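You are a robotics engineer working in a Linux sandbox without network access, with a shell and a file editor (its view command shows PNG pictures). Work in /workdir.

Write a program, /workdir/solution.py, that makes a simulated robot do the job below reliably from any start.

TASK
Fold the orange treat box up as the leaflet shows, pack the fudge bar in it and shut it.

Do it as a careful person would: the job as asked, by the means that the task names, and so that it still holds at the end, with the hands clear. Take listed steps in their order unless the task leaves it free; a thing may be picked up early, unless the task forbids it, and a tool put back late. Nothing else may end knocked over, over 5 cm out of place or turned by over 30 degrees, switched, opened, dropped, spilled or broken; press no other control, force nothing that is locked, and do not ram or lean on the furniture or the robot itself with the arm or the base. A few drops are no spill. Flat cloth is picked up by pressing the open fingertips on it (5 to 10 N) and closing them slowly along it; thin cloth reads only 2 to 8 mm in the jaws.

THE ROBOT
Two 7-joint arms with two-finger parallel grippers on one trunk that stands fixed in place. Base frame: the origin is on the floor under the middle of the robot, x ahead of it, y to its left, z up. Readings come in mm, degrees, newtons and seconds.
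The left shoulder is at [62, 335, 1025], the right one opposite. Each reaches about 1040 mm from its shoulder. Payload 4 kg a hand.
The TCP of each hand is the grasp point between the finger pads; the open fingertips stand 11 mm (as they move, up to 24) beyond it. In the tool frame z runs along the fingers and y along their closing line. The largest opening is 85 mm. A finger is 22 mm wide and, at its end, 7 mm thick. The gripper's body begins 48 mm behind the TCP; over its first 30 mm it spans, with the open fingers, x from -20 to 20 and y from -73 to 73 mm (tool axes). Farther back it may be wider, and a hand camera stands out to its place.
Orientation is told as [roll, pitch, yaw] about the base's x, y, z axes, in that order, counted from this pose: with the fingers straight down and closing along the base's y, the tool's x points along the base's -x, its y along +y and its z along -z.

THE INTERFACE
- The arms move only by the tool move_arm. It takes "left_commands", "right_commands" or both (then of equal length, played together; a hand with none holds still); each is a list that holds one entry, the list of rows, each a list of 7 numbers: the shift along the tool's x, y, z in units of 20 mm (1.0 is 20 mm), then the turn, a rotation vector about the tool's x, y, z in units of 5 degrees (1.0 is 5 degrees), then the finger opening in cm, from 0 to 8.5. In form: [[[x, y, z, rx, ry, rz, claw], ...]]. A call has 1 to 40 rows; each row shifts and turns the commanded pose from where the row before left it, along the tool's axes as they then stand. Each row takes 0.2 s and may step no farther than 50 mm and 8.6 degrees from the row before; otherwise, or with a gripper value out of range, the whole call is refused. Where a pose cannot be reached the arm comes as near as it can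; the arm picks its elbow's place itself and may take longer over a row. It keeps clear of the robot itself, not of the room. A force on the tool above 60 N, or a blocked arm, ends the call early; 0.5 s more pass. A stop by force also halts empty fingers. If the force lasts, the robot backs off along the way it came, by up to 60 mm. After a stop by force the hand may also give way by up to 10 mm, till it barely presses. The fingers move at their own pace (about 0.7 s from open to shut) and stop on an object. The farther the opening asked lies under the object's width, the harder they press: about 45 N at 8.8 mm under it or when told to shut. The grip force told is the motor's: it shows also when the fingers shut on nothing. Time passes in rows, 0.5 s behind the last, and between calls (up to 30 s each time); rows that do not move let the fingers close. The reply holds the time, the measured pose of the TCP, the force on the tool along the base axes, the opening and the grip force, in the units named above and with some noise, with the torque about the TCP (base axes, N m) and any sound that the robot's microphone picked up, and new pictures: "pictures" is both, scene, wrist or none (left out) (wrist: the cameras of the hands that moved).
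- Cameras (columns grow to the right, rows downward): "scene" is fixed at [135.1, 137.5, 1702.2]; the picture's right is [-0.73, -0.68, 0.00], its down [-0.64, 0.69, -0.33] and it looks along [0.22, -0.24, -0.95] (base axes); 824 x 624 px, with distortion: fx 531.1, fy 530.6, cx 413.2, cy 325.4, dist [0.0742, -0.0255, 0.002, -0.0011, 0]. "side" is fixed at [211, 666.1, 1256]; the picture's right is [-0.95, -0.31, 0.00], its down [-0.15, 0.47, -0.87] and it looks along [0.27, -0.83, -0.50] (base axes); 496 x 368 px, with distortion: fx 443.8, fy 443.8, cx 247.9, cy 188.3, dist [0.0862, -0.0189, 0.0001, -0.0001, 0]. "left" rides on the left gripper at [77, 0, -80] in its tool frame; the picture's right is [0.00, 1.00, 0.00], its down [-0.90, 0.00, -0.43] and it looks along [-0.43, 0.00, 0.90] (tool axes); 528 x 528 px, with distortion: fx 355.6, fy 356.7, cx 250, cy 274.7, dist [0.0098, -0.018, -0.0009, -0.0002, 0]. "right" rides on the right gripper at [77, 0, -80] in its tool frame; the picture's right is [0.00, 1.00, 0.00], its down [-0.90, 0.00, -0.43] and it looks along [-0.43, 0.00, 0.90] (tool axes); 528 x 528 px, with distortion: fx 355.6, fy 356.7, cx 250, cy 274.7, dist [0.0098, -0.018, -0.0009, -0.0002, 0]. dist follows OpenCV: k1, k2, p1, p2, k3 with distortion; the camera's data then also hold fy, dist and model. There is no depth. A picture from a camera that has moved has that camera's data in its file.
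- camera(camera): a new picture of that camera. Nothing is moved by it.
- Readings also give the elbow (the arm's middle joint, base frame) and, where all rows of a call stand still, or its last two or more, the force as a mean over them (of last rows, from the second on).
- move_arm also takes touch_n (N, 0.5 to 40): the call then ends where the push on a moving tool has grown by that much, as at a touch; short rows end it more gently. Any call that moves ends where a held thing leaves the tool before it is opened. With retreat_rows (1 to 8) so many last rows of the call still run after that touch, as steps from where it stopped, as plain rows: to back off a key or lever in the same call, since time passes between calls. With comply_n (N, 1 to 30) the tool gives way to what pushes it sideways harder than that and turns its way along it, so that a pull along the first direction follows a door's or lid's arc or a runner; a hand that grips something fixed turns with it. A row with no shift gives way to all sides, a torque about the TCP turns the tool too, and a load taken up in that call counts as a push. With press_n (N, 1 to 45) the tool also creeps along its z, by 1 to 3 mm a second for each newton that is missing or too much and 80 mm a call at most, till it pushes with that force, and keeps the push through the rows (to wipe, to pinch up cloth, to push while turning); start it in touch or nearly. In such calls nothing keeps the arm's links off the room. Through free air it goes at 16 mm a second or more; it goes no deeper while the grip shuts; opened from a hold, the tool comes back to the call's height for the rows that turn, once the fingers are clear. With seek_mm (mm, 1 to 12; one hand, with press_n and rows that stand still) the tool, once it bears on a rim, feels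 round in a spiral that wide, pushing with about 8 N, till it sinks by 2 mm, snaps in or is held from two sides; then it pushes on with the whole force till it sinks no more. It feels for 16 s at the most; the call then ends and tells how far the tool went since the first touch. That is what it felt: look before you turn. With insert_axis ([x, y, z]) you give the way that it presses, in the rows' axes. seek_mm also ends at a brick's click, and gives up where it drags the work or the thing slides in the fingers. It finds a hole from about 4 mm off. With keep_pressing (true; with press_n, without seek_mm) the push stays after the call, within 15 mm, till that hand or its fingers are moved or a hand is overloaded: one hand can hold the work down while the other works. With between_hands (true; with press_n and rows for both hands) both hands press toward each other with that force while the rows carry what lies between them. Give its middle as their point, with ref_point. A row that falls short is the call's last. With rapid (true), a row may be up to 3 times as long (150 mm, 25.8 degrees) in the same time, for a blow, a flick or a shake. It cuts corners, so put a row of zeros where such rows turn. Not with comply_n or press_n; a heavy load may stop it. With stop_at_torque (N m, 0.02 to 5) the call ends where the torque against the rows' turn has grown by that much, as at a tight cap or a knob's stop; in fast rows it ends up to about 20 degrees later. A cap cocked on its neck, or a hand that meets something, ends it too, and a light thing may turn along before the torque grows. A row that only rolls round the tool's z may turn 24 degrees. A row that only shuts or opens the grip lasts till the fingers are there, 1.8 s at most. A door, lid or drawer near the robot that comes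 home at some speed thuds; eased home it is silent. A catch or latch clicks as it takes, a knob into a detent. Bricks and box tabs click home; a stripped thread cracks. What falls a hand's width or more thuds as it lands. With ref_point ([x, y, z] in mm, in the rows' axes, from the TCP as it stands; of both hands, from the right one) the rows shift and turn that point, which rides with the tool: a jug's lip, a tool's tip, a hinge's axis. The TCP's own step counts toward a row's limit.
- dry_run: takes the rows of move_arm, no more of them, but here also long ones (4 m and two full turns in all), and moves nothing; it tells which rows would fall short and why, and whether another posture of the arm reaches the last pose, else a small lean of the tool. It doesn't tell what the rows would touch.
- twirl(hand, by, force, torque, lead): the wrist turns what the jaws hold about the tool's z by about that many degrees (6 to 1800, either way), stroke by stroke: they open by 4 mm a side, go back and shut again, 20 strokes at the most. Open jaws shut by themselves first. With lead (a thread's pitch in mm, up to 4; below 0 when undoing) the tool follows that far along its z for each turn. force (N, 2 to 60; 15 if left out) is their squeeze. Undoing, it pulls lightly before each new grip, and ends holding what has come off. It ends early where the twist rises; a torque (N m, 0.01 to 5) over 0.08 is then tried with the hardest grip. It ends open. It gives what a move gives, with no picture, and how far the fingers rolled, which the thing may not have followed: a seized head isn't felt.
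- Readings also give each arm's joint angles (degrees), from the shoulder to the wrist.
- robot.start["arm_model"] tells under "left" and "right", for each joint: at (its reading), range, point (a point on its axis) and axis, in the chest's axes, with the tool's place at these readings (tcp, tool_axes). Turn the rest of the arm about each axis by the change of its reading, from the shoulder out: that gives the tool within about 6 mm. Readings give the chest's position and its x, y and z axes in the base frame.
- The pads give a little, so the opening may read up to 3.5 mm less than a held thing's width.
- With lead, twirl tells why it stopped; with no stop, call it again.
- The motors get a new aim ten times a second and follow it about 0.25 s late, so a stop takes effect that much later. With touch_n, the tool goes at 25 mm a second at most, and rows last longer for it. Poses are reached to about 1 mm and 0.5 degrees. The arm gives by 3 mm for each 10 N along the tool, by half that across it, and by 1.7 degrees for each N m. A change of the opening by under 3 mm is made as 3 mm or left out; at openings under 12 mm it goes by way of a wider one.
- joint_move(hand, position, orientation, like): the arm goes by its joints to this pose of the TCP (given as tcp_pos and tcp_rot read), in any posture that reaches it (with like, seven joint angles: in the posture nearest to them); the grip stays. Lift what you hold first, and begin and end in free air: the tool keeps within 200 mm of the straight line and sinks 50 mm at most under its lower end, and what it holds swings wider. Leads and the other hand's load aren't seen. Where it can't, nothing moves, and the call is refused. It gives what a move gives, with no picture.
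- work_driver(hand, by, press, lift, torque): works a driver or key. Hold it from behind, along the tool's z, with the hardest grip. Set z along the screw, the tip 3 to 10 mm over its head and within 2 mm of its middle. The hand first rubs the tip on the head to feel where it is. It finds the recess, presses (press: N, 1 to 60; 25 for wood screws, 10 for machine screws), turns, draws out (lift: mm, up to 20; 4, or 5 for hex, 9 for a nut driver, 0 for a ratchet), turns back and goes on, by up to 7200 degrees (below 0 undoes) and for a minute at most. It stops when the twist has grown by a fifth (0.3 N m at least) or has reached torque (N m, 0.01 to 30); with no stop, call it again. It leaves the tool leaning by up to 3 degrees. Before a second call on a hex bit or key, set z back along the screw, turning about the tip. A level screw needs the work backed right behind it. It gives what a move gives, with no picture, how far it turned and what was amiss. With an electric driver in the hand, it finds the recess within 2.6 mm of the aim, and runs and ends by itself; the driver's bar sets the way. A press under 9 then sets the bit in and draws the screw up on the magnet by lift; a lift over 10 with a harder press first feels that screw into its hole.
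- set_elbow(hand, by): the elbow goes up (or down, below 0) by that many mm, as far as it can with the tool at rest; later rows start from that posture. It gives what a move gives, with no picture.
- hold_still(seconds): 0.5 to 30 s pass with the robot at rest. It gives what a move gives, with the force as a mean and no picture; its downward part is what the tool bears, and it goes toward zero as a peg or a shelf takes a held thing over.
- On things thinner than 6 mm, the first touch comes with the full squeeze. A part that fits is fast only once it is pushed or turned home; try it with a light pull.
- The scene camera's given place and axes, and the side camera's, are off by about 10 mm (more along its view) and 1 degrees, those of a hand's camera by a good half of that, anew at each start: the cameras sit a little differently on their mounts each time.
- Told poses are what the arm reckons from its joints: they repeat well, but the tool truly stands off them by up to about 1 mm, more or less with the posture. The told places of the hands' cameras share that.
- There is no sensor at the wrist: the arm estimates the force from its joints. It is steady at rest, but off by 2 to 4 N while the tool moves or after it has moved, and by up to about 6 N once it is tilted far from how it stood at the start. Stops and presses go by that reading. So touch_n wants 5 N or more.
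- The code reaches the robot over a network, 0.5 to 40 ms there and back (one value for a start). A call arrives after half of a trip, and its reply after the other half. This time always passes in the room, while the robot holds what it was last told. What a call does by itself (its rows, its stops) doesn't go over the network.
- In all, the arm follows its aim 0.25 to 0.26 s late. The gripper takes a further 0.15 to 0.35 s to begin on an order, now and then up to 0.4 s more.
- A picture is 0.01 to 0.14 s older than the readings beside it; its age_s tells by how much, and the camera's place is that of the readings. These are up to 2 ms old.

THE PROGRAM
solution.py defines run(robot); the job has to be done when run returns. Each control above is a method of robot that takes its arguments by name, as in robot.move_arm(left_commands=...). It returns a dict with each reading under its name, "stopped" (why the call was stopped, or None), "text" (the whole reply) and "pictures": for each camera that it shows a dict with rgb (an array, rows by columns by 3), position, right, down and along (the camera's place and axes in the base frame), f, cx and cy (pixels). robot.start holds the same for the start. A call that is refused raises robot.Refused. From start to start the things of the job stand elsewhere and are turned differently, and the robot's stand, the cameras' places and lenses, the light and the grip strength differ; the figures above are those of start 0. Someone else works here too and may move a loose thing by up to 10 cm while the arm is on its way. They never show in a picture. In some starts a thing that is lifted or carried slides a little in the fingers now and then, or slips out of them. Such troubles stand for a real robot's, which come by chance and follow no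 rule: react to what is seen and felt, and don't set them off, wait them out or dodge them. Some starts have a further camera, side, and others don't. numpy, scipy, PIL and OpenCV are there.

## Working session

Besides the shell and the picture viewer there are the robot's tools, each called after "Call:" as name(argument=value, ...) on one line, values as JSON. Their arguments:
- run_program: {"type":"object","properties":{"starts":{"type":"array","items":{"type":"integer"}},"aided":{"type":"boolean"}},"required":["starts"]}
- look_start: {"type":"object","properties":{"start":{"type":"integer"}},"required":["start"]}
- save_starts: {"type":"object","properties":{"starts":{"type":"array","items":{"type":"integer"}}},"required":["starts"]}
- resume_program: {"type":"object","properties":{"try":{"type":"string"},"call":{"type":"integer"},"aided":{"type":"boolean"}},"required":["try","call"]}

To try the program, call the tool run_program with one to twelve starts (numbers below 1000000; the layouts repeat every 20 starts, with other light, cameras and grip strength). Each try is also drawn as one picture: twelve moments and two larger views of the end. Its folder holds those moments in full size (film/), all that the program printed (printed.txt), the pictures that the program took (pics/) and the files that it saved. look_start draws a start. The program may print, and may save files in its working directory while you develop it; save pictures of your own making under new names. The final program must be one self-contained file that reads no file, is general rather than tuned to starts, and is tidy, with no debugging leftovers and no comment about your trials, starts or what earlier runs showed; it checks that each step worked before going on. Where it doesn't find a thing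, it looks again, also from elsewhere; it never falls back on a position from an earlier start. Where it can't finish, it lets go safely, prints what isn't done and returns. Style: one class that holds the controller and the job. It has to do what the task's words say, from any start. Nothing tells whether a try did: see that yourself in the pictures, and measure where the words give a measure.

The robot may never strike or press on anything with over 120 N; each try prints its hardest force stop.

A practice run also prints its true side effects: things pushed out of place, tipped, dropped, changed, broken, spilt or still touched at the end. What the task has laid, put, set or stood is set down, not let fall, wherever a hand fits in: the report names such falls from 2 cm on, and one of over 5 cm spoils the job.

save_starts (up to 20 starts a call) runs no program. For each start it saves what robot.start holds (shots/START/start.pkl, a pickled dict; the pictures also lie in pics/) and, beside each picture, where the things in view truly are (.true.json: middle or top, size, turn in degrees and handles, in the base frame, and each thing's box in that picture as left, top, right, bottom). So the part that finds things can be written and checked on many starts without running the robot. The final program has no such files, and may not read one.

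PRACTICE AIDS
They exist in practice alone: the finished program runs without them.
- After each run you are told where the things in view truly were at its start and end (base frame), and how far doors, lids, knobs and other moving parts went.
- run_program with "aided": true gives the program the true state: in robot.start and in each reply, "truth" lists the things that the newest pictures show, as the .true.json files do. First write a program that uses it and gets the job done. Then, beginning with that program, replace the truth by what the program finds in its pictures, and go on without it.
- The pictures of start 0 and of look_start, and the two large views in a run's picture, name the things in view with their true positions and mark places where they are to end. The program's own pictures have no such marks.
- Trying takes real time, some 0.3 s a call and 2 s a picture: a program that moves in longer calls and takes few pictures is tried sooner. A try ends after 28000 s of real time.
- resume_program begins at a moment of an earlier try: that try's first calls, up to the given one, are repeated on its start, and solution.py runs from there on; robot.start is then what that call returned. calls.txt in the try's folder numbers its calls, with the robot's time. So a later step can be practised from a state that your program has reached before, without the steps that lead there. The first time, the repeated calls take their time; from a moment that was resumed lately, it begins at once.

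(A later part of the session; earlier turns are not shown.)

```bash
cd /workdir && cat dev/build.sh && wc -l src/*
```

```text
#!/bin/bash
# build.sh final | build.sh "python settings"
cd /workdir; cat src/a_geom.py src/b_vis.py src/c_ctl.py src/d_ops.py > solution.py
if [ "$1" != final ]; then cat dev/hook.py >> solution.py; echo -e "$1" >> solution.py; fi
python3 -m py_compile solution.py && python3 -m pyflakes solution.py 2>/dev/null | head; echo built
  190 src/a_geom.py
  162 src/b_vis.py
  337 src/c_ctl.py
  694 src/d_ops.py
 1383 total
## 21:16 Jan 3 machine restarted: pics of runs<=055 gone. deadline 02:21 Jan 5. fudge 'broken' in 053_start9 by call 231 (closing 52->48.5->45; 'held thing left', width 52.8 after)
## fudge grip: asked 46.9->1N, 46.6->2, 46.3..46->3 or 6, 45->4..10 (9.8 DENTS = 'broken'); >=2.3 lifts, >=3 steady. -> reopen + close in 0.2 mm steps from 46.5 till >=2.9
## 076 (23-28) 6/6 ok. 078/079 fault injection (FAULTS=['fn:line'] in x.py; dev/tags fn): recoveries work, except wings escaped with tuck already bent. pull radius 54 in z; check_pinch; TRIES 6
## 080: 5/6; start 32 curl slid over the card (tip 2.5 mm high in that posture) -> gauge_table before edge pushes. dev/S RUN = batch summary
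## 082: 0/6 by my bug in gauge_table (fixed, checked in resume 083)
```

```bash
cd /workdir && cat src/d_ops.py
```

```text
    # ------------------------------------------------------------------------ the fudge bar

    def pick_fudge(self):
        """Takes the bar gently by its long sides with the left hand and lifts it off the table."""
        def grip(height, opening=68, near=None):
            near = self.aim[LEFT][5] if near is None else near
            return vec(self.fudge['x'], self.fudge['y'], self.fudge['z'] - self.state['z'] + self.table[LEFT] + height,
                       0, 0, near + wrap(self.fudge['yaw'] - near, 180), opening)

        self.find_fudge()
        self.withdraw(self.lookouts(420, 0, 250))
        place = vec(self.fudge['x'], self.fudge['y'])
        yaw, wing = easy_yaw(LEFT, place), self.pose(LEFT, (-116, 52, 0))[:2] - place
        if self.state['back'] > 35 and np.linalg.norm(wing) < 150:      # the camera has to pass the lid
            yaw += wrap(bearing(*wing) - yaw).clip(-125, 125)
        self.go(LEFT, grip(260, 85, yaw))
        for height, slack in ((130, 40), (70, 25), (35, 8)):
            self.go(LEFT, grip(height))
            self.follow_fudge(slack)
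        if self.go(LEFT, grip(33), grip(9), step=4, touch_n=6):
            raise RuntimeError('a finger has met something')
        self.follow_fudge(8)
        self.go(LEFT, grip(9), grip(9, 56))
        self.close_gently()
        self.carry(grip(22, self.hold), step=7)

    def close_gently(self):
        """Shuts the fingers just enough to hold the bar. The jaws stop only to a millimetre and drive on
        hard if they fall well short, so it takes some light touches till one comes out right."""
        place, self.hold = self.aim[LEFT][:6], FUDGE[1] - 0.9
        for touch in range(30):
            self.go(LEFT, np.r_[place, self.hold + 4], *[np.r_[place, self.hold]] * 3)
            squeeze = np.mean([self.robot.hold_still(seconds=0.5)['left_grasp_force'] for _ in range(4)])
            if squeeze > 1.7:
                return
            self.hold -= 0.3 if squeeze < 0.3 or touch == 0 else 0.02
        raise RuntimeError('the fingers do not find the fudge bar')

    def follow_fudge(self, slack):
        """Corrects the bar's place by a picture of the hand that is coming down on it."""
        seen = self.spot_fudge(self.photograph([LEFT]), self.fudge['z'])
        if not seen or np.hypot(*(seen[key] - self.fudge[key] for key in 'xy')) > slack:
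            raise RuntimeError('the fudge bar is not where it was seen')
        self.fudge = seen

    def holds_fudge(self):
        return self.reply['left_grasp_force'] > 0.7

    def carry(self, *poses, step=20, **options):
        if self.go(LEFT, *poses, step=step, carrying=True, **options) or not self.holds_fudge():
            raise RuntimeError('the fudge bar has met something' if self.holds_fudge() else
                               'the fudge bar is not in the fingers')

    def set_fudge_down(self):
        spot = self.aim[LEFT]

        def at(height, opening):
            return np.r_[spot[:2], self.table[LEFT] + height, spot[3:6], opening]

        self.go(LEFT, at(8.5, self.hold), step=4, touch_n=10)
        height = self.aim[LEFT][2] - self.table[LEFT]
        self.go(LEFT, *[at(height, 62)] * 5, at(height + 50, 62), step=15)

    def work_zone(self):
        """The cells of the table that the blank and the fingers are still going to pass over."""
        stations = [(self.state['x'], self.state['y'], self.state['yaw'])]
        if self.state['front'] < 35:
            stations = [*self.plan_shift()[0], (*self.place, SQUARE)]
        stations += [(FOLDING_PLACE[0], stations[-1][1], SQUARE), (*FOLDING_PLACE, SQUARE)]
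        flat, solids = {**self.state, **dict.fromkeys(HINGES, 0)}, []
        for start, end in zip(stations, stations[1:]):
            end = vec(*end[:2], start[2] + wrap(end[2] - start[2]))
            for place in np.linspace(start, end, 2 + int(np.abs((end - start) * (1, 1, 4)).max() / 20)):
                solids += box_solids({**flat, **dict(zip(PLACE, place))})
        beyond = MAP_X - FOLDING_PLACE[0]
        hands = (beyond > -30) & (beyond < (200 if self.place == FOLDING_PLACE else 30))
        return footprint(solids) | hands & (abs(MAP_Y[:, None] - FOLDING_PLACE[1]) < 290)

    def fudge_is_clear(self):
        self.fudge = self.spot_fudge(self.views, self.state['z']) or self.fudge
        room = cv2.distanceTransform(1 - self.work_zone(), cv2.DIST_L2, 5) * CELL
        return room[footprint(fudge_solids(self.fudge)) > 0].min() > 10

    def park_fudge(self):
        """Sets the bar aside, where the folding will not touch it."""
        room = cv2.distanceTransform(1 - self.work_zone(), cv2.DIST_L2, 5) * CELL
        room = np.minimum(room, cv2.distanceTransform(self.bare, cv2.DIST_L2, 5) * CELL + 10)
        x, y = np.meshgrid(MAP_X, MAP_Y)
        reach = np.hypot(x - SHOULDER[LEFT][0], y - SHOULDER[LEFT][1])
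        way = np.hypot(x - self.fudge['x'], y - self.fudge['y']) + 500 * (x > FOLDING_PLACE[0])
        options = []
        for yaw, size in ((0, FUDGE[1::-1]), (90, FUDGE[:2])):
            gap = cv2.erode(room, np.ones([length // CELL + 1 for length in size], np.uint8))
            merit = np.where((reach > 300) & (reach < 640) & (y > 0), np.minimum(gap, 32) - way / 40, -np.inf)
            options.append((merit.max(), x.flat[merit.argmax()], y.flat[merit.argmax()], yaw))
        _, x, y, yaw = max(options)
        self.pick_fudge()
        easy = easy_yaw(LEFT, vec(x, y))
        self.carry(self.table_pose(LEFT, (x, y, 22), yaw=easy + wrap(yaw - easy, 180), opening=self.hold))
        self.set_fudge_down()
        self.fudge.update(x=x, y=y, yaw=yaw)

    def pack_fudge(self):
        """Carries the bar low to the box's left, lifts it over the wall and lowers it as far as the
        hand fits in. If the way is not clear, the bar goes back on the table."""
        def over(height, opening=None, x=0, y=-8):
            return self.pose(LEFT, (x, y - (height - 22) * 0.12, height), (0, -7), 90, opening or self.hold)

        self.pick_fudge()
        start, beside = self.aim[LEFT], over(25, x=-175, y=-55)
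        way = [start, np.r_[beside[:3], start[3:]], beside, over(76, x=-160, y=-35), over(76, y=-15), over(72)]
        if self.fudge_offset() < 90:        # it was leaning on the rim
            way = [start, np.r_[start[:2], self.table[LEFT] + 90, start[3:]], over(90), over(72)]
        try:
            self.carry(*way[1:], step=25)
            self.check_box([RIGHT])
            self.carry(over(22), step=5, touch_n=8)
        except RuntimeError:
            if self.holds_fudge():
                reached = np.argmin([np.linalg.norm((pose - self.aim[LEFT])[:6]) for pose in way])
                self.carry(*way[reached::-1])
                self.set_fudge_down()
            raise
        self.go(LEFT, *[over(22, 53)] * 5)
        self.go(LEFT, over(100, 53), over(130, 53, -120, -35), step=15)

    def fudge_offset(self):
        return np.hypot(self.fudge['x'] - self.state['x'], self.fudge['y'] - self.state['y'])

    def is_packed(self):
        self.find_fudge()
        return self.fudge_offset() < 42 and self.fudge['z'] < self.state['z'] + 20

    # ------------------------------------------------------------------------ the flat blank

    def is_at(self, place, slack=15):
        return (np.hypot(self.state['x'] - place[0], self.state['y'] - place[1]) < slack
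                and abs(wrap(self.state['yaw'] - SQUARE)) < slack / 3)

    def plan_shift(self):
        """The places through which two fingertips, set in opposite inner corners of the blank, take
        it toward its place; and the corner of the left one."""
        start, goal = vec(self.state['x'], self.state['y']), vec(*self.place)
        yaw = self.state['yaw']
        wanted, options = wrap(SQUARE - yaw), []
        rim = np.vstack([outline for *_, outline in PANELS.values()])
        for corner in itertools.product((139, -139), (64.5, -64.5)):
            slant = wrap(yaw + bearing(*corner) - 90)       # of the line between the hands
            turn = np.clip(slant + wanted, -100, 100) - slant
            path = [(*start, yaw)]
            for share in np.linspace(0, 1, int(abs(turn) / 6) + 3):
                x, y = start + (goal - start) * share
                axes = rotation(0, 0, yaw + turn * share)[:2, :2]
                x = min(x, self.edge + WORK_DEPTH - (rim @ axes[0]).max())
                path.append((max(x, self.edge + 14 + abs(axes[0] @ corner)), y, yaw + turn * share))
            arms = [rotation(0, 0, place[2])[:2, :2] @ corner for place in path]
            reaches = vec(*(np.linalg.norm(place[:2] - side * arm - SHOULDER[hand])
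                            for place, arm in zip(path, arms) for side, hand in HAND.items()))
            cost = (abs(wanted - turn) + 0.1 * max(abs(slant), abs(slant + turn)) + 1000 * (abs(slant) > 100)
                    + 2 * abs(reaches - reaches.clip(*WRIST_REACH)).max()
                    + 2 * max(0, self.edge + 10 + abs(arms[0][0]) - start[0]))
            options.append((cost, path, corner))
        return min(options)[1:]

    def shift_blank(self):
        path, corner = self.plan_shift()
        middle = (path[0][2] + path[-1][2]) / 2

        def finger(side, place, height, clearance=0):
            point = -side * (vec(*corner) + np.sign(corner) * clearance)
            pose = self.pose(HAND[side], (*point, height), box=dict(zip(PLACE, place)))
            pose[2] += 2.5 * (pose[0] < self.edge + 8)      # so that it cannot catch on the table's edge
            easy = easy_yaw(HAND[side], vec(*path[len(path) // 2][:2]) + (0, -side * 130))
            pose[5] = easy + wrap(middle - SQUARE - easy, 180) + place[2] - middle
            return pose

        def both(*stations):
            return {hand: [finger(side, *station) for station in stations] for side, hand in HAND.items()}

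        self.approach(**both((path[0], 110, 10)))
        self.move(**both((path[0], 12, 10)))
        self.move(**both((path[0], -1.5, 10), (path[0], -1.5, 10), (path[0], -1.5)), step=5)
        self.move(**both(*[(place, -1.5) for place in path[1:]]), step=20)
        self.move(**both((path[-1], 0, 5), (path[-1], 60, 5)))
        self.state.update(zip(PLACE, path[-1]))

    # ------------------------------------------------------------- the front and back walls

    def front_holder(self, y, height):
        return self.pose(RIGHT, (0, y, height), (17, 36), -115)

    def front_lifter(self, y, height):
        """Open fingertips whose inner edges bear on the front wall's cut edge."""
        return self.pose(LEFT, (0, y, height), opening=50, tool_point=(-11, 0, 0))

    def break_back_crease(self):
        """Holds the back wall down and levers the floor up by the front edge, so that this crease
        gives before the lid's does when the back is raised."""
        def lever(radius, angle, lift=0):
            return self.front_lifter(52.5 - radius * cos(angle), radius * sin(angle) + lift)

        self.approach(left=[lever(185, 0, 120)], right=[self.front_holder(76, 120)])
        self.move([lever(165, 0, 15)], [self.front_holder(76, 20)])
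        self.move([lever(159, 0, -0.5)], [self.front_holder(76, -8)], step=4)
        self.gauge_table(LEFT)
        self.go(LEFT, lever(159, 0, -1.5), lever(148, 0, -1.5), step=5)
        self.go(LEFT, *[lever(148, a) for a in arc(0, 50, 4)], step=20)
        self.go(LEFT, *[lever(148, a) for a in arc(50, 22, 6)], lever(172, 22), lever(185, 0, 60), step=20)
        self.go(RIGHT, self.front_holder(76, 20), self.front_holder(76, 80), step=15)

    def break_front_crease(self):
        """Presses on the front wall's cut edge and lifts it by friction."""
        def edge(angle):
            return self.front_lifter(-52.5 - 35 * cos(angle), 42 * sin(angle))

        self.approach(left=[self.front_lifter(-132, 120)], right=[self.front_holder(24, 120)])
        self.move([self.front_lifter(-112.5, 15)], [self.front_holder(24, 20)])
        self.move([self.front_lifter(-106.5, -1.5)], [self.front_holder(24, -17)], step=4)
        self.move([self.front_lifter(-87.5, -1.5)], [self.front_holder(15, -17)], step=5)
        self.go(LEFT, *map(edge, arc(0, 42, 6)), step=8)
        self.move([self.front_lifter(-97.5, 42), self.front_lifter(-115, 70)],
                  [self.front_holder(24, -10), self.front_holder(24, 30)], step=15)

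    def raise_front(self):
        """Pushes the front wall up and well over, as it springs back by half."""
        def finger(out, height, lean=0):
            return self.pose(LEFT, (-24, -52.5 - out, height), (0, -lean), tool_point=(-11, 0, 0))

        def face(angle):
            return finger(36 * cos(angle) + 1.5 * sin(angle), 1.4 + 36 * sin(angle) - 1.5 * cos(angle),
                          np.clip((angle - 90) * 0.6, 0, 22))

        start = self.state['front']
        out, height = 49 * cos(start) + 1.4 * sin(start), max(49 * sin(start) - 14, -0.5)
        under = 49 * sin(start) - height
        self.approach(left=[finger(75, 120)], right=[self.front_holder(24, 120)])
        self.move([finger(out + 8, height + 12)], [self.front_holder(24, 20)])
        self.move([finger(out + 4, height)], [self.front_holder(24, -10)], step=5)
        self.go(LEFT, finger(out - 5, height),
                *[finger(49 * cos(a) + 1.4 * sin(a) - 5 * (90 - a) / (90 - start), 49 * sin(a) - under)
                  for a in arc(start, 90, 10)], *map(face, arc(90, 146, 10)), step=10)
        self.go(LEFT, *map(face, arc(146, 60, 15)), finger(60, 60), finger(80, 150), step=25)
        self.go(RIGHT, self.front_holder(24, 20), self.front_holder(24, 100))

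    def side_holder(self, side, height, y=0, lean=35):
        """A fingertip on the flat side wall."""
        return self.pose(HAND[side], (side * 122, y, height), (side * lean, 0), -side * 90)

    def raise_back(self):
        """Swings the back wall up and well over by the far end of the lid."""
        def finger(out, height):
            return self.pose(RIGHT, (-35, 52.5 + out, height), tool_point=(11, 0, 0))

        start, length = self.state['back'], 193.5
        out, height = length * cos(start), length * sin(start)
        under = min(20, height)

        def face(angle):
            radius = length - under
            return finger(radius * cos(angle) + 1.5 * sin(angle), 1.4 + radius * sin(angle) - 1.5 * cos(angle))

        self.approach(left=[self.side_holder(-1, 120, -18, 45)], right=[finger(120, height + 130)])
        self.move([self.side_holder(-1, 15, -18, 45)], [finger(out + 16, height + 45)])
        self.go(LEFT, self.side_holder(-1, 0, -18, 45), step=4)
        self.go(RIGHT, finger(out + 12, height + 3), finger(out + 5, height - under), step=15)
        self.go(RIGHT, finger(out - 3, height - under),
                *[finger(length * cos(a) - 3, length * sin(a) - under) for a in arc(start, 90, 8)],
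                *map(face, arc(90, 144, 8)), step=25)
        self.go(RIGHT, *map(face, arc(144, 55, 8)), finger(130, 230))
< truncated lines 270-399 >
...(-side * 87, end * (52.5 + up * cos(angle) - out * sin(angle)),
                               1.4 + up * sin(angle) + out * cos(angle) + rise)
                           for end, out, up in ((1, 35, 40), (-1, 44, 34.1)))
            return self.pose(other, (back + front) / 2, (-side * 5, -bearing(*(back - front)[1:])), -side * 90,
                             min(85, np.linalg.norm(back - front) - 4))

        def finger(x, height, opening=38, lean=38):
            return self.inner_finger(side, x, height, opening, lean, -3, -6)

        def outer(angle, lean=38):
            return finger(88.2 + 43 * cos(angle) + 1.4 * sin(angle), 1.4 + 43 * sin(angle) - 1.4 * cos(angle), 38, lean)

        if self.is_locked(-side):
            self.approach(**{other: [self.wall_presser(-side, 130)], hand: [finger(200, 130, lean=30)]})
            self.go(other, self.wall_presser(-side, 60))
            self.go(other, self.wall_presser(-side, 45), step=4)
        else:
            start = min(self.state['front'], self.state['back']) - 3
            self.approach(**{other: [clamp(start, 90)], hand: [finger(200, 130, lean=30)]})
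            self.go(other, clamp(start, 8))
            self.go(other, clamp(start, -3), step=4)
            self.go(other, *[clamp(a, -4.5) for a in arc(start, 92, 7) for _ in range(3)])
            lowest = self.measured(other)[2]
            for rise in np.arange(-1.5, 4):     # walls that lean inward would get under the rolled one
                self.go(other, clamp(92, rise))
                if self.measured(other)[2] > lowest + 1.4:
                    break
        self.creased.discard(side)
        self.clicked.discard(side)
        self.go(hand, finger(185, 30))
        self.go(hand, finger(150, 26), finger(130, 28), *map(outer, arc(40, 90, 10)), step=10)
        self.go(hand, outer(90, 0), finger(89.6, 28, lean=0), step=6, turn=5)
        self.go(hand, *[finger(89.6, height, opening, 0)
                        for opening, height in ((30, 26), (24, 24), (19, 22), (14, 22)) for _ in range(3)])

    def lock_side(self, side):
        """Pinches the rolled wall lightly and strokes down it, which draws the inner wall's tabs into
        their slots; then presses on its top."""
        hand, clicks = HAND[side], self.clicks

        def fingers(height, opening=0):
            return self.wall_presser(side, height, opening)

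        if self.is_rolled(side):
            pinch = 2
            self.approach(**{hand: [fingers(130, 38)]})
            self.go(hand, fingers(62, 38))
            self.go(hand, fingers(22, 38), step=5, touch_n=12)
            self.go(hand, *[np.r_[self.aim[hand][:6], 14]] * 3)
        else:
            pinch = 5.5
            self.roll_side(side)
        if self.force(hand)[2] > 14 or self.aim[hand][2] > self.table[hand] + 26:
            raise RuntimeError('a finger has landed on the wall')
        self.go(hand, *[fingers(22, pinch)] * 5)
        if not 8 < self.reply[hand + '_width'] < 13:
            raise RuntimeError('the inner wall has not rolled over')
        self.go(hand, fingers(1, pinch), step=2, touch_n=40)
        self.go(hand, fingers(8, pinch), *[fingers(8, 25)] * 4, fingers(75, 25), *[fingers(70)] * 4)
        if self.reply[hand + '_width'] > 1.5 and self.reply[hand + '_grasp_force'] > 5:
            raise RuntimeError('the wall has sprung open')
        self.go(hand, fingers(58), fingers(39), step=3)
        if self.clicks == clicks:
            self.go(hand, fingers(31), step=2)
        if self.clicks > clicks:
            self.clicked.add(side)
        self.move(**{name: [raised(aim, 25), raised(aim, 90)]
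                     for name, aim in self.aim.items() if aim[2] < self.table[name] + 150})

    # ------------------------------------------------------------------------------ the lid

    def lid_pitch(self):
        """0 with the lid upright, 90 with it shut."""
        return self.state['back'] + self.state['lid'] - 90

    @staticmethod
    def on_lid(pitch, along, inside=0):
        """The y and z of a point that far along the lid from its hinge, and that far off its inner face."""
        return vec(52.5 - along * sin(pitch) - inside * cos(pitch), 50.5 + along * cos(pitch) - inside * sin(pitch))

    def on_tuck(self, pitch, bend, along, outside=0):
        """The y and z of a point that far along the tuck flap, and that far off its outer face."""
        angle = pitch + bend
        return self.on_lid(pitch, 101.6) + along * vec(-sin(angle), cos(angle)) + outside * vec(cos(angle), sin(angle))

    def fold_wings(self):
        """Pinches both wings, turns them in and leads them into the tray; then lays the lid down."""
        start, entered = self.lid_pitch(), 45

        def wing(side, fold, pitch, opening, along=67, out=0, upright=0, depth=30):
            fold = max(fold, min(self.state[HAND[side] + ' wing'], 60))
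            return self.pose(HAND[side], (side * (77 + out), *self.on_lid(pitch, along)), (0, upright - pitch),
                             -side * (90 + fold), opening, (depth, 0, 0))

        def both(*stations):
            return {hand: [wing(side, *station) for station in stations] for side, hand in HAND.items()}

        def leave(side):
            self.go(HAND[side], *[wing(side, 95, entered, 20)] * 4, wing(side, 95, entered, 20, 96, 0, 5, 33), step=15)
            self.go(HAND[side], wing(side, 90, entered, 20, 96, 70, 12, 33),
                    self.pose(HAND[side], (side * 170, 0, 150), (0, 0), 180, 20))

        def hook(pitch, rise, slack):
            y, height = self.on_lid(pitch, 122, -1.4)
            opening = 23 * sin(pitch) + 3 + slack
            return self.pose(RIGHT, (35, y - opening / 2, height + rise + 3), (15, 0), 90, opening)

        self.approach(**both((0, start, 30, 170, 60)))
        self.move(**both((0, start, 30, 120, 10)))
        self.move(**both((0, start, 30), *[(0, start, 0)] * 6), step=15)
        self.check_pinch(LEFT, RIGHT)
        self.move(**both(*[(fold, start, 0) for fold in arc(0, 95, 7)]))
        self.move(**both(*[(95, pitch, 0) for pitch in arc(start, entered, 5)]))
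        leave(1)
        self.go(RIGHT, self.pose(RIGHT, (170, 0, 200), (8, 0), 90, 20), hook(entered, 50, 6), hook(entered, 8, 6))
        self.go(RIGHT, hook(entered, 2, 3), hook(entered, 0, 3), step=4)
        leave(-1)
        self.go(RIGHT, hook(50, 0, 4), *[hook(pitch, 0, 14) for pitch in (54, 54, 54, *arc(54, 88, 5))], step=12)
        self.go(RIGHT, hook(65, 10, 14), hook(65, 80, 14), step=12)

    def wings_are_in(self):
        return self.lid_pitch() > 42 and min(self.state['left wing'], self.state['right wing']) > (
            45 if self.tuck_is_in() else 70)

    def rear_fingers(self, y, height, lean=10):
        return self.pose(LEFT, (0, y, height), (0, lean), 180, 50, (-11, 0, 0))

    def tuck_fingers(self, y, height, lean=0):
        return self.pose(RIGHT, (0, y, height), (0, -lean), 0, 50, (-11, 0, 0))

    def lid_presser(self, pitch, rise=0):
        return self.pose(LEFT, (-20, *self.on_lid(pitch, 65, -1.4) + (0, rise)), (-15, 20), 180, 0, (-11, 0, 0))

    def crease_tuck(self):
        """Lays the lid flat and bends the tuck flap over the front wall's edge."""
        start = self.lid_pitch()
        y, height = self.on_tuck(start, 0, 30)
        self.approach(left=[self.rear_fingers(44, 170)], right=[self.tuck_fingers(-100, 190)])
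        self.move([self.rear_fingers(44, 70)], [self.tuck_fingers(y, height + 15)])
        self.move([self.rear_fingers(44, 47)],
                  [self.tuck_fingers(*self.on_tuck(pitch, 0, 30, 1.4)) for pitch in arc(start, 90, 6)], step=8)
        self.go(RIGHT, *[self.tuck_fingers(-54 - 23 * cos(a) - sin(a), 52 - 23 * sin(a) + cos(a))
                         for a in arc(0, 75, 8)], step=6)
        self.go(RIGHT, self.tuck_fingers(-85, 35), self.tuck_fingers(-105, 45), self.tuck_fingers(-125, 90), step=10)
        self.go(LEFT, self.rear_fingers(44, 70), step=10)

    def shut_lid(self):
        """Pushes the tuck flap's tip back behind the front wall and stands on that wall as a shoehorn,
        while the other hand presses the lid down."""
        start = self.lid_pitch()
        y, height = self.on_tuck(start, self.state['tuck'], 43)

        self.approach(left=[self.rear_fingers(62, 170, 0)], right=[self.tuck_fingers(y - 20, 170)])
        self.move([self.rear_fingers(62, 70, 0)], [self.tuck_fingers(y - 14, height + 20)])
        self.move([self.rear_fingers(58, 42, 6), self.rear_fingers(52, 42, 12)],
                  [self.tuck_fingers(y - 10, height - 10), self.tuck_fingers(y - 3, height - 10)], step=8)
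        self.go(RIGHT, *[self.tuck_fingers(y + (-43 - y) * back, max(54, height - 10 + (60 - height) * down))
                         for back, down in ((0.33, 0.4), (0.66, 0.8), (1, 1))], step=5)
        self.go(RIGHT, self.tuck_fingers(-44, 44), step=3)
        self.go(LEFT, self.rear_fingers(60, 45, 12), self.rear_fingers(60, 80, 15), self.rear_fingers(40, 110, 20),
                self.lid_presser(56, 15), step=20)
        caught = self.go(LEFT, *map(self.lid_presser, arc(56, 73, 4)), step=4, touch_n=17)
        self.go(RIGHT, self.tuck_fingers(-55, 54, 5), self.tuck_fingers(-100, 120, 5), step=15)
        if caught:
            raise RuntimeError('the tuck flap has landed on the front wall')
        self.press_lid(73)

    def press_lid(self, start):
        self.go(LEFT, *map(self.lid_presser, arc(start, 95, 4)), step=4, touch_n=30)
        self.go(LEFT, self.lid_presser(90, 10), self.lid_presser(90, 60), step=10)

    def press_lid_home(self):
        start = self.lid_pitch()
        self.approach(left=[self.lid_presser(start, 100)])
        self.go(LEFT, self.lid_presser(start, 12))
        self.press_lid(start)

    def tuck_is_in(self):
        return self.lid_pitch() > 70 and self.state['tuck'] > 70

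    def is_shut(self):
        return self.lid_pitch() > 86 and self.tuck_is_in() and self.wings_are_in()

    # ------------------------------------------------------------------------------ the job

    def attempt(self, task, action, expected=None):
        """Does a step once and looks at what has come of it."""
        self.task = task
        self.tries[task] += 1
        if self.tries[task] > TRIES:
            raise RuntimeError(f'it has not worked in {TRIES} tries')
        try:
            action()
        except (RuntimeError, self.robot.Refused) as trouble:
            print(f'While {task}: {trouble}.')
            self.let_go()
        self.look(expected)

    def make_ready(self):
        """Sees to it that the fudge bar is out of the way and the box stands at its place."""
        while self.place is not None:
            if not self.fudge_is_clear():
                self.attempt('setting the fudge bar aside', self.park_fudge)
            elif self.is_at(self.place):
                return
            elif self.state['front'] < 35:
                self.attempt('turning the blank', self.shift_blank)
            else:
                self.attempt('sliding the box', self.drag_tray)

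    def until(self, task, is_done, action, expected=None):
        """Repeats a step till it has worked."""
        while not is_done():
            self.make_ready()
            self.attempt(task, action, expected)

    def fold(self, task, action, angles):
        """A step that has worked when some hinges stand at the first of two angles at least; the
        second is the one to be expected."""
        self.until(task, lambda: all(self.state[hinge] >= angle[0] for hinge, angle in angles.items()), action,
                   {hinge: angle[1] for hinge, angle in angles.items()})

    def prepare_side(self, side):
        name = HAND[side]
        if self.state[name + ' outer'] < 15:
            self.fold(f'curling the {name} wall', lambda: self.curl_side(side), {name + ' inner': (12, 45)})
        self.until(f'creasing the {name} wall', lambda: side in self.creased and self.state[name + ' outer'] > 15,
                   lambda: self.crease_side(side), {name + ' outer': 30, name + ' top': 44, name + ' inner': 19})

    def finish_side(self, side):
        name = HAND[side]
        square = dict.fromkeys(['front', 'back', *(f'{name} {part}' for part in ('outer', 'top', 'inner'))], 90)
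        while not self.is_locked(side):
            if not self.is_rolled(side):
                self.prepare_side(side)
            self.make_ready()
            self.attempt(f'locking the {name} wall', lambda: self.lock_side(side), square)
        square.update({name + ' front ear': 90, name + ' back ear': 90})
        self.state.update(square)
        self.loose = [hinge for hinge in self.loose if hinge not in square]

    def close_box(self):
        while not self.is_shut():
            if self.lid_pitch() < 15 and not self.is_at(self.place, 25):
                self.attempt('sliding the box', self.drag_tray)
            elif not self.wings_are_in():
                self.attempt('folding the wings in', self.fold_wings, {'lid': 64, 'left wing': 88, 'right wing': 88})
            elif self.state['tuck'] < 10:
                self.attempt('creasing the tuck flap', self.crease_tuck, {'lid': 64, 'tuck': 23})
            elif not self.tuck_is_in():
                self.attempt('shutting the lid', self.shut_lid, {'lid': 91, 'tuck': 90})
            else:
                self.attempt('pressing the lid home', self.press_lid_home, {'lid': 91})

    def raise_ends(self):
        self.place = max(345, self.edge + 122), RAISING_Y
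        self.fold('creasing the back wall', self.break_back_crease, {'back': (7, 16)})
        self.fold('creasing the front wall', self.break_front_crease, {'front': (7, 15)})
        self.fold('raising the front wall', self.raise_front, {'front': (55, 69)})
        self.fold('raising the back wall', self.raise_back, {'back': (52, 65)})

    def build_sides(self):
        self.place = FOLDING_PLACE
        for side in (1, -1):
            self.fold(f'folding the {HAND[side]} ears in', lambda: self.fold_ears(side),
                      {f'{HAND[side]} {end} ear': (65, 86) for end in ('front', 'back')})
        for side in (1, -1):
            self.prepare_side(side)
        for side in (1, -1):
            self.finish_side(side)

    def pack(self):
        while not self.is_packed():
            if not self.is_at(self.place):
                self.make_ready()
            self.attempt('packing the fudge bar', self.pack_fudge)

    def work(self):
        self.survey()
        self.until('gauging the cameras', lambda: self.calibrated, self.calibrate)
        self.raise_ends()
        self.build_sides()
        self.pack()
        self.close_box()

    def run(self):
        try:
            self.work()
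            print('The box is folded, packed and shut.')
        except Exception as trouble:
            self.let_go()
            print(f'Not done: {self.task} and what follows it ({trouble}).')


def run(robot):
    BoxFolder(robot).run()
```

```bash
cd /workdir && sed -n 268,402p src/d_ops.py
```

```text
                *map(face, arc(90, 144, 8)), step=25)
        self.go(RIGHT, *map(face, arc(144, 55, 8)), finger(130, 230))
        self.move([self.side_holder(-1, 20, -18, 45), self.side_holder(-1, 120, -18, 45)], [finger(100, 260)])

    def drag_tray(self):
        """Pinches the front wall and slides the box to the folding place."""
        angle = self.state['front']
        height = 32 if self.clicked else 25         # above a packed bar
        point, lean = vec(-45, -52.5 - height / np.tan(np.radians(angle)) * 0.4, height), (angle - 90) * 0.4

        def pinch(rise, opening, box=None):
            return self.pose(LEFT, point + (0, 0, rise), (0, lean), 90, opening, box=box)

        goal = dict(x=self.place[0], y=self.place[1], yaw=self.state['yaw'] + wrap(SQUARE - self.state['yaw']))
        self.approach(left=[pinch(90, 50)])
        self.go(LEFT, pinch(0, 50), *[pinch(0, 0)] * 5)
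        self.check_pinch(LEFT, widest=20)
        self.go(LEFT, pinch(0, 0, dict(goal, y=self.state['y'])), pinch(0, 0, goal), step=20)
        self.state.update(goal)
        self.go(LEFT, *[pinch(0, 40)] * 4, pinch(80, 40))

    # ------------------------------------------------------------ the ears and the side walls

    def fold_ears(self, side):
        """Sweeps the ears of one side in till they lie on their wall; they spring back to square."""
        hand, other = HAND[side], HAND[-side]
        ends = [end for end, name in ((1, 'back'), (-1, 'front')) if self.state[f'{hand} {name} ear'] < 65]

        def finger(end, out, inward, height, lean_out, lean_in):
            return self.pose(hand, (side * (85 + out), end * (52.5 - inward), height),
                             (side * lean_out, -lean_in * (end > 0)), side * 90)

        self.approach(**{other: [self.side_holder(-side, 120)], hand: [finger(1, 100, 52, 130, 30, 0)]})
        self.go(other, self.side_holder(-side, 15))
        self.go(other, self.side_holder(-side, -1), step=4)
        for end in ends:
            for step, path in (
                    (35, [(100, -50, 90, 35, 0), (34, -50, 12, 35, 0), (34, -20, 12, 35, 0)]),
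                    (10, [(38, 0, 12, 35, 0), (34, 18, 12, 30, 5), (20, 30, 12, 20, 12), (0, 32, 12, 12, 18),
                          (-20, 28, 12, 5, 20), (-32, 17, 12, 0, 20), (-34, 8, 12, 0, 20)]),
                    (25, [(-34, 25, 20, 0, 20), (-30, 45, 75, 0, 20), (-10, 55, 110, 10, 20),
                          (90, 55, 120, 30, 5)])):
                self.go(hand, *[finger(end, *station) for station in path], step=step)
        self.go(other, self.side_holder(-side, 20))

    def floor_holder(self, side, height):
        """Fingertips on the floor; steeper where the camera has to pass over a raised wall."""
        x, lean = (50, 19) if self.state[HAND[side] + ' outer'] > 15 else (25, 25)
        return self.pose(HAND[side], (side * x, -8, height), (side * lean, -5), side * 90)

    def inner_finger(self, side, x, height, opening, lean, y=0, lean_y=0):
        """Open fingers across a side wall, with the outer one's tip at the given place."""
        return self.pose(HAND[side], (side * x, y, height), (side * lean, lean_y), 0, opening,
                         (0, -side * opening / 2, 0))

    def side_edge(self, side):
        """How far out and how high the free edge of a side wall is."""
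        angles = np.cumsum([self.state[f'{HAND[side]} {part}'] for part in ('outer', 'top', 'inner')])
        return 88.2 + cos(angles) @ (49.1, 6.9, 48.3), sin(angles) @ (49.1, 6.9, 48.3)

    def curl_side(self, side):
        """Presses on the inner wall's cut edge and curls it up by friction."""
        hand, other = HAND[side], HAND[-side]

        def finger(x, height, opening=36, lean=12):
            return self.inner_finger(side, x, height, opening, lean)

        def edge(angle, press=1):
            push, bend, depth = max(0, angle - 12), min(angle / 2, 13), np.interp(angle, (30, 70), (11, 7))
            return finger(137.3 + 6.9 * cos(bend) + 48.3 * cos(angle) - press * depth * cos(push),
                          6.9 * sin(bend) + 48.3 * sin(angle) - press * 3.5 * sin(push) + min(angle / 10, 1))

        self.approach(**{other: [self.floor_holder(-side, 130)], hand: [finger(205, 130)]})
        self.move(**{other: [self.floor_holder(-side, 15)], hand: [finger(203, 15)]})
        self.move(**{other: [self.floor_holder(-side, -9)], hand: [finger(198, 0)]}, step=5)
        self.gauge_table(hand)
        self.go(hand, finger(198, -0.5), finger(181.5, -0.5), step=4)
        self.go(hand, *map(edge, arc(0, 108, 7)), step=7)
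        self.go(hand, edge(105, -3), finger(165, 75), finger(200, 70))
        self.go(other, self.floor_holder(-side, 15), self.floor_holder(-side, 110))

    def crease_side(self, side):
        """Pinches the inner wall, pulls the outer wall upright by it, then takes it lower down and
        bends the crease at the outer wall's top."""
        hand, other = HAND[side], HAND[-side]
        x, height = self.side_edge(side)

        def finger(x, height, opening=70, lean=20):
            return self.inner_finger(side, x, height, opening, lean)

        def pull(angle, opening=0, rise=5):
            return self.pose(hand, (side * (88.2 + 56 * cos(angle)), 0, 1.4 + 54 * sin(angle) + rise), opening=opening)

        def bend(angle, lean, opening=0, back=2):
            return self.pose(hand, (side * (88.2 + 49.1 * cos(angle)), 0, 1.4 + 49.1 * sin(angle)),
                             (-side * lean, 0), 0, opening, (0, 0, back))

        self.approach(**{other: [self.floor_holder(-side, 130)], hand: [finger(x + 10, 130)]})
        self.move(**{other: [self.floor_holder(-side, 15)], hand: [finger(x + 10, height + 10)]})
        self.move(**{other: [self.floor_holder(-side, -9)], hand: [finger(x + 10, max(1, height - 28))]}, step=6)
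        self.go(hand, finger(x - 5, max(1, height - 28)), finger(165, 10, 50, 10), pull(0, 30, 7), step=10)
        self.go(hand, *[pull(0)] * 6, *map(pull, arc(0, 90, 9)), step=10)
        for opening in (14, 20):
            self.go(hand, *[pull(90, opening)] * 4)
            if self.reply[hand + '_grasp_force'] < 6:
                break
        self.go(hand, bend(90, 0, opening), *[bend(90, 0)] * 8, step=4)
        self.check_pinch(hand)
        if self.force(hand)[2] > 11:
            raise RuntimeError('the fingers do not hold the wall at its crease')
        self.go(hand, *[bend(a, (90 - a) * 0.36) for a in arc(90, 12, 8)], step=8)
        self.go(hand, bend(20, 12), bend(28, 0), *[bend(28, 0, 30)] * 3, bend(28, 0, 40, 75), step=20)
        self.go(other, self.floor_holder(-side, 15), self.floor_holder(-side, 110))
        self.creased.add(side)

    def is_rolled(self, side):
        """A side wall stays upright only when it is hooked over its ears."""
        return self.state[HAND[side] + ' outer'] > 75

    def is_locked(self, side):
        return side in self.clicked and self.is_rolled(side)

    def wall_presser(self, side, height, opening=0):
        return self.pose(HAND[side], (side * 84.8, -3, height), (0, -6), 0, opening)

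    def roll_side(self, side):
        """Rolls a side wall over its ears. Meanwhile the other hand holds the front and back walls
        upright by their far ears, or steadies the far wall."""
        hand, other = HAND[side], HAND[-side]

        def clamp(angle, rise):
            back, front = (vec(-side * 87, end * (52.5 + up * cos(angle) - out * sin(angle)),
                               1.4 + up * sin(angle) + out * cos(angle) + rise)
                           for end, out, up in ((1, 35, 40), (-1, 44, 34.1)))
            return self.pose(other, (back + front) / 2, (-side * 5, -bearing(*(back - front)[1:])), -side * 90,
```

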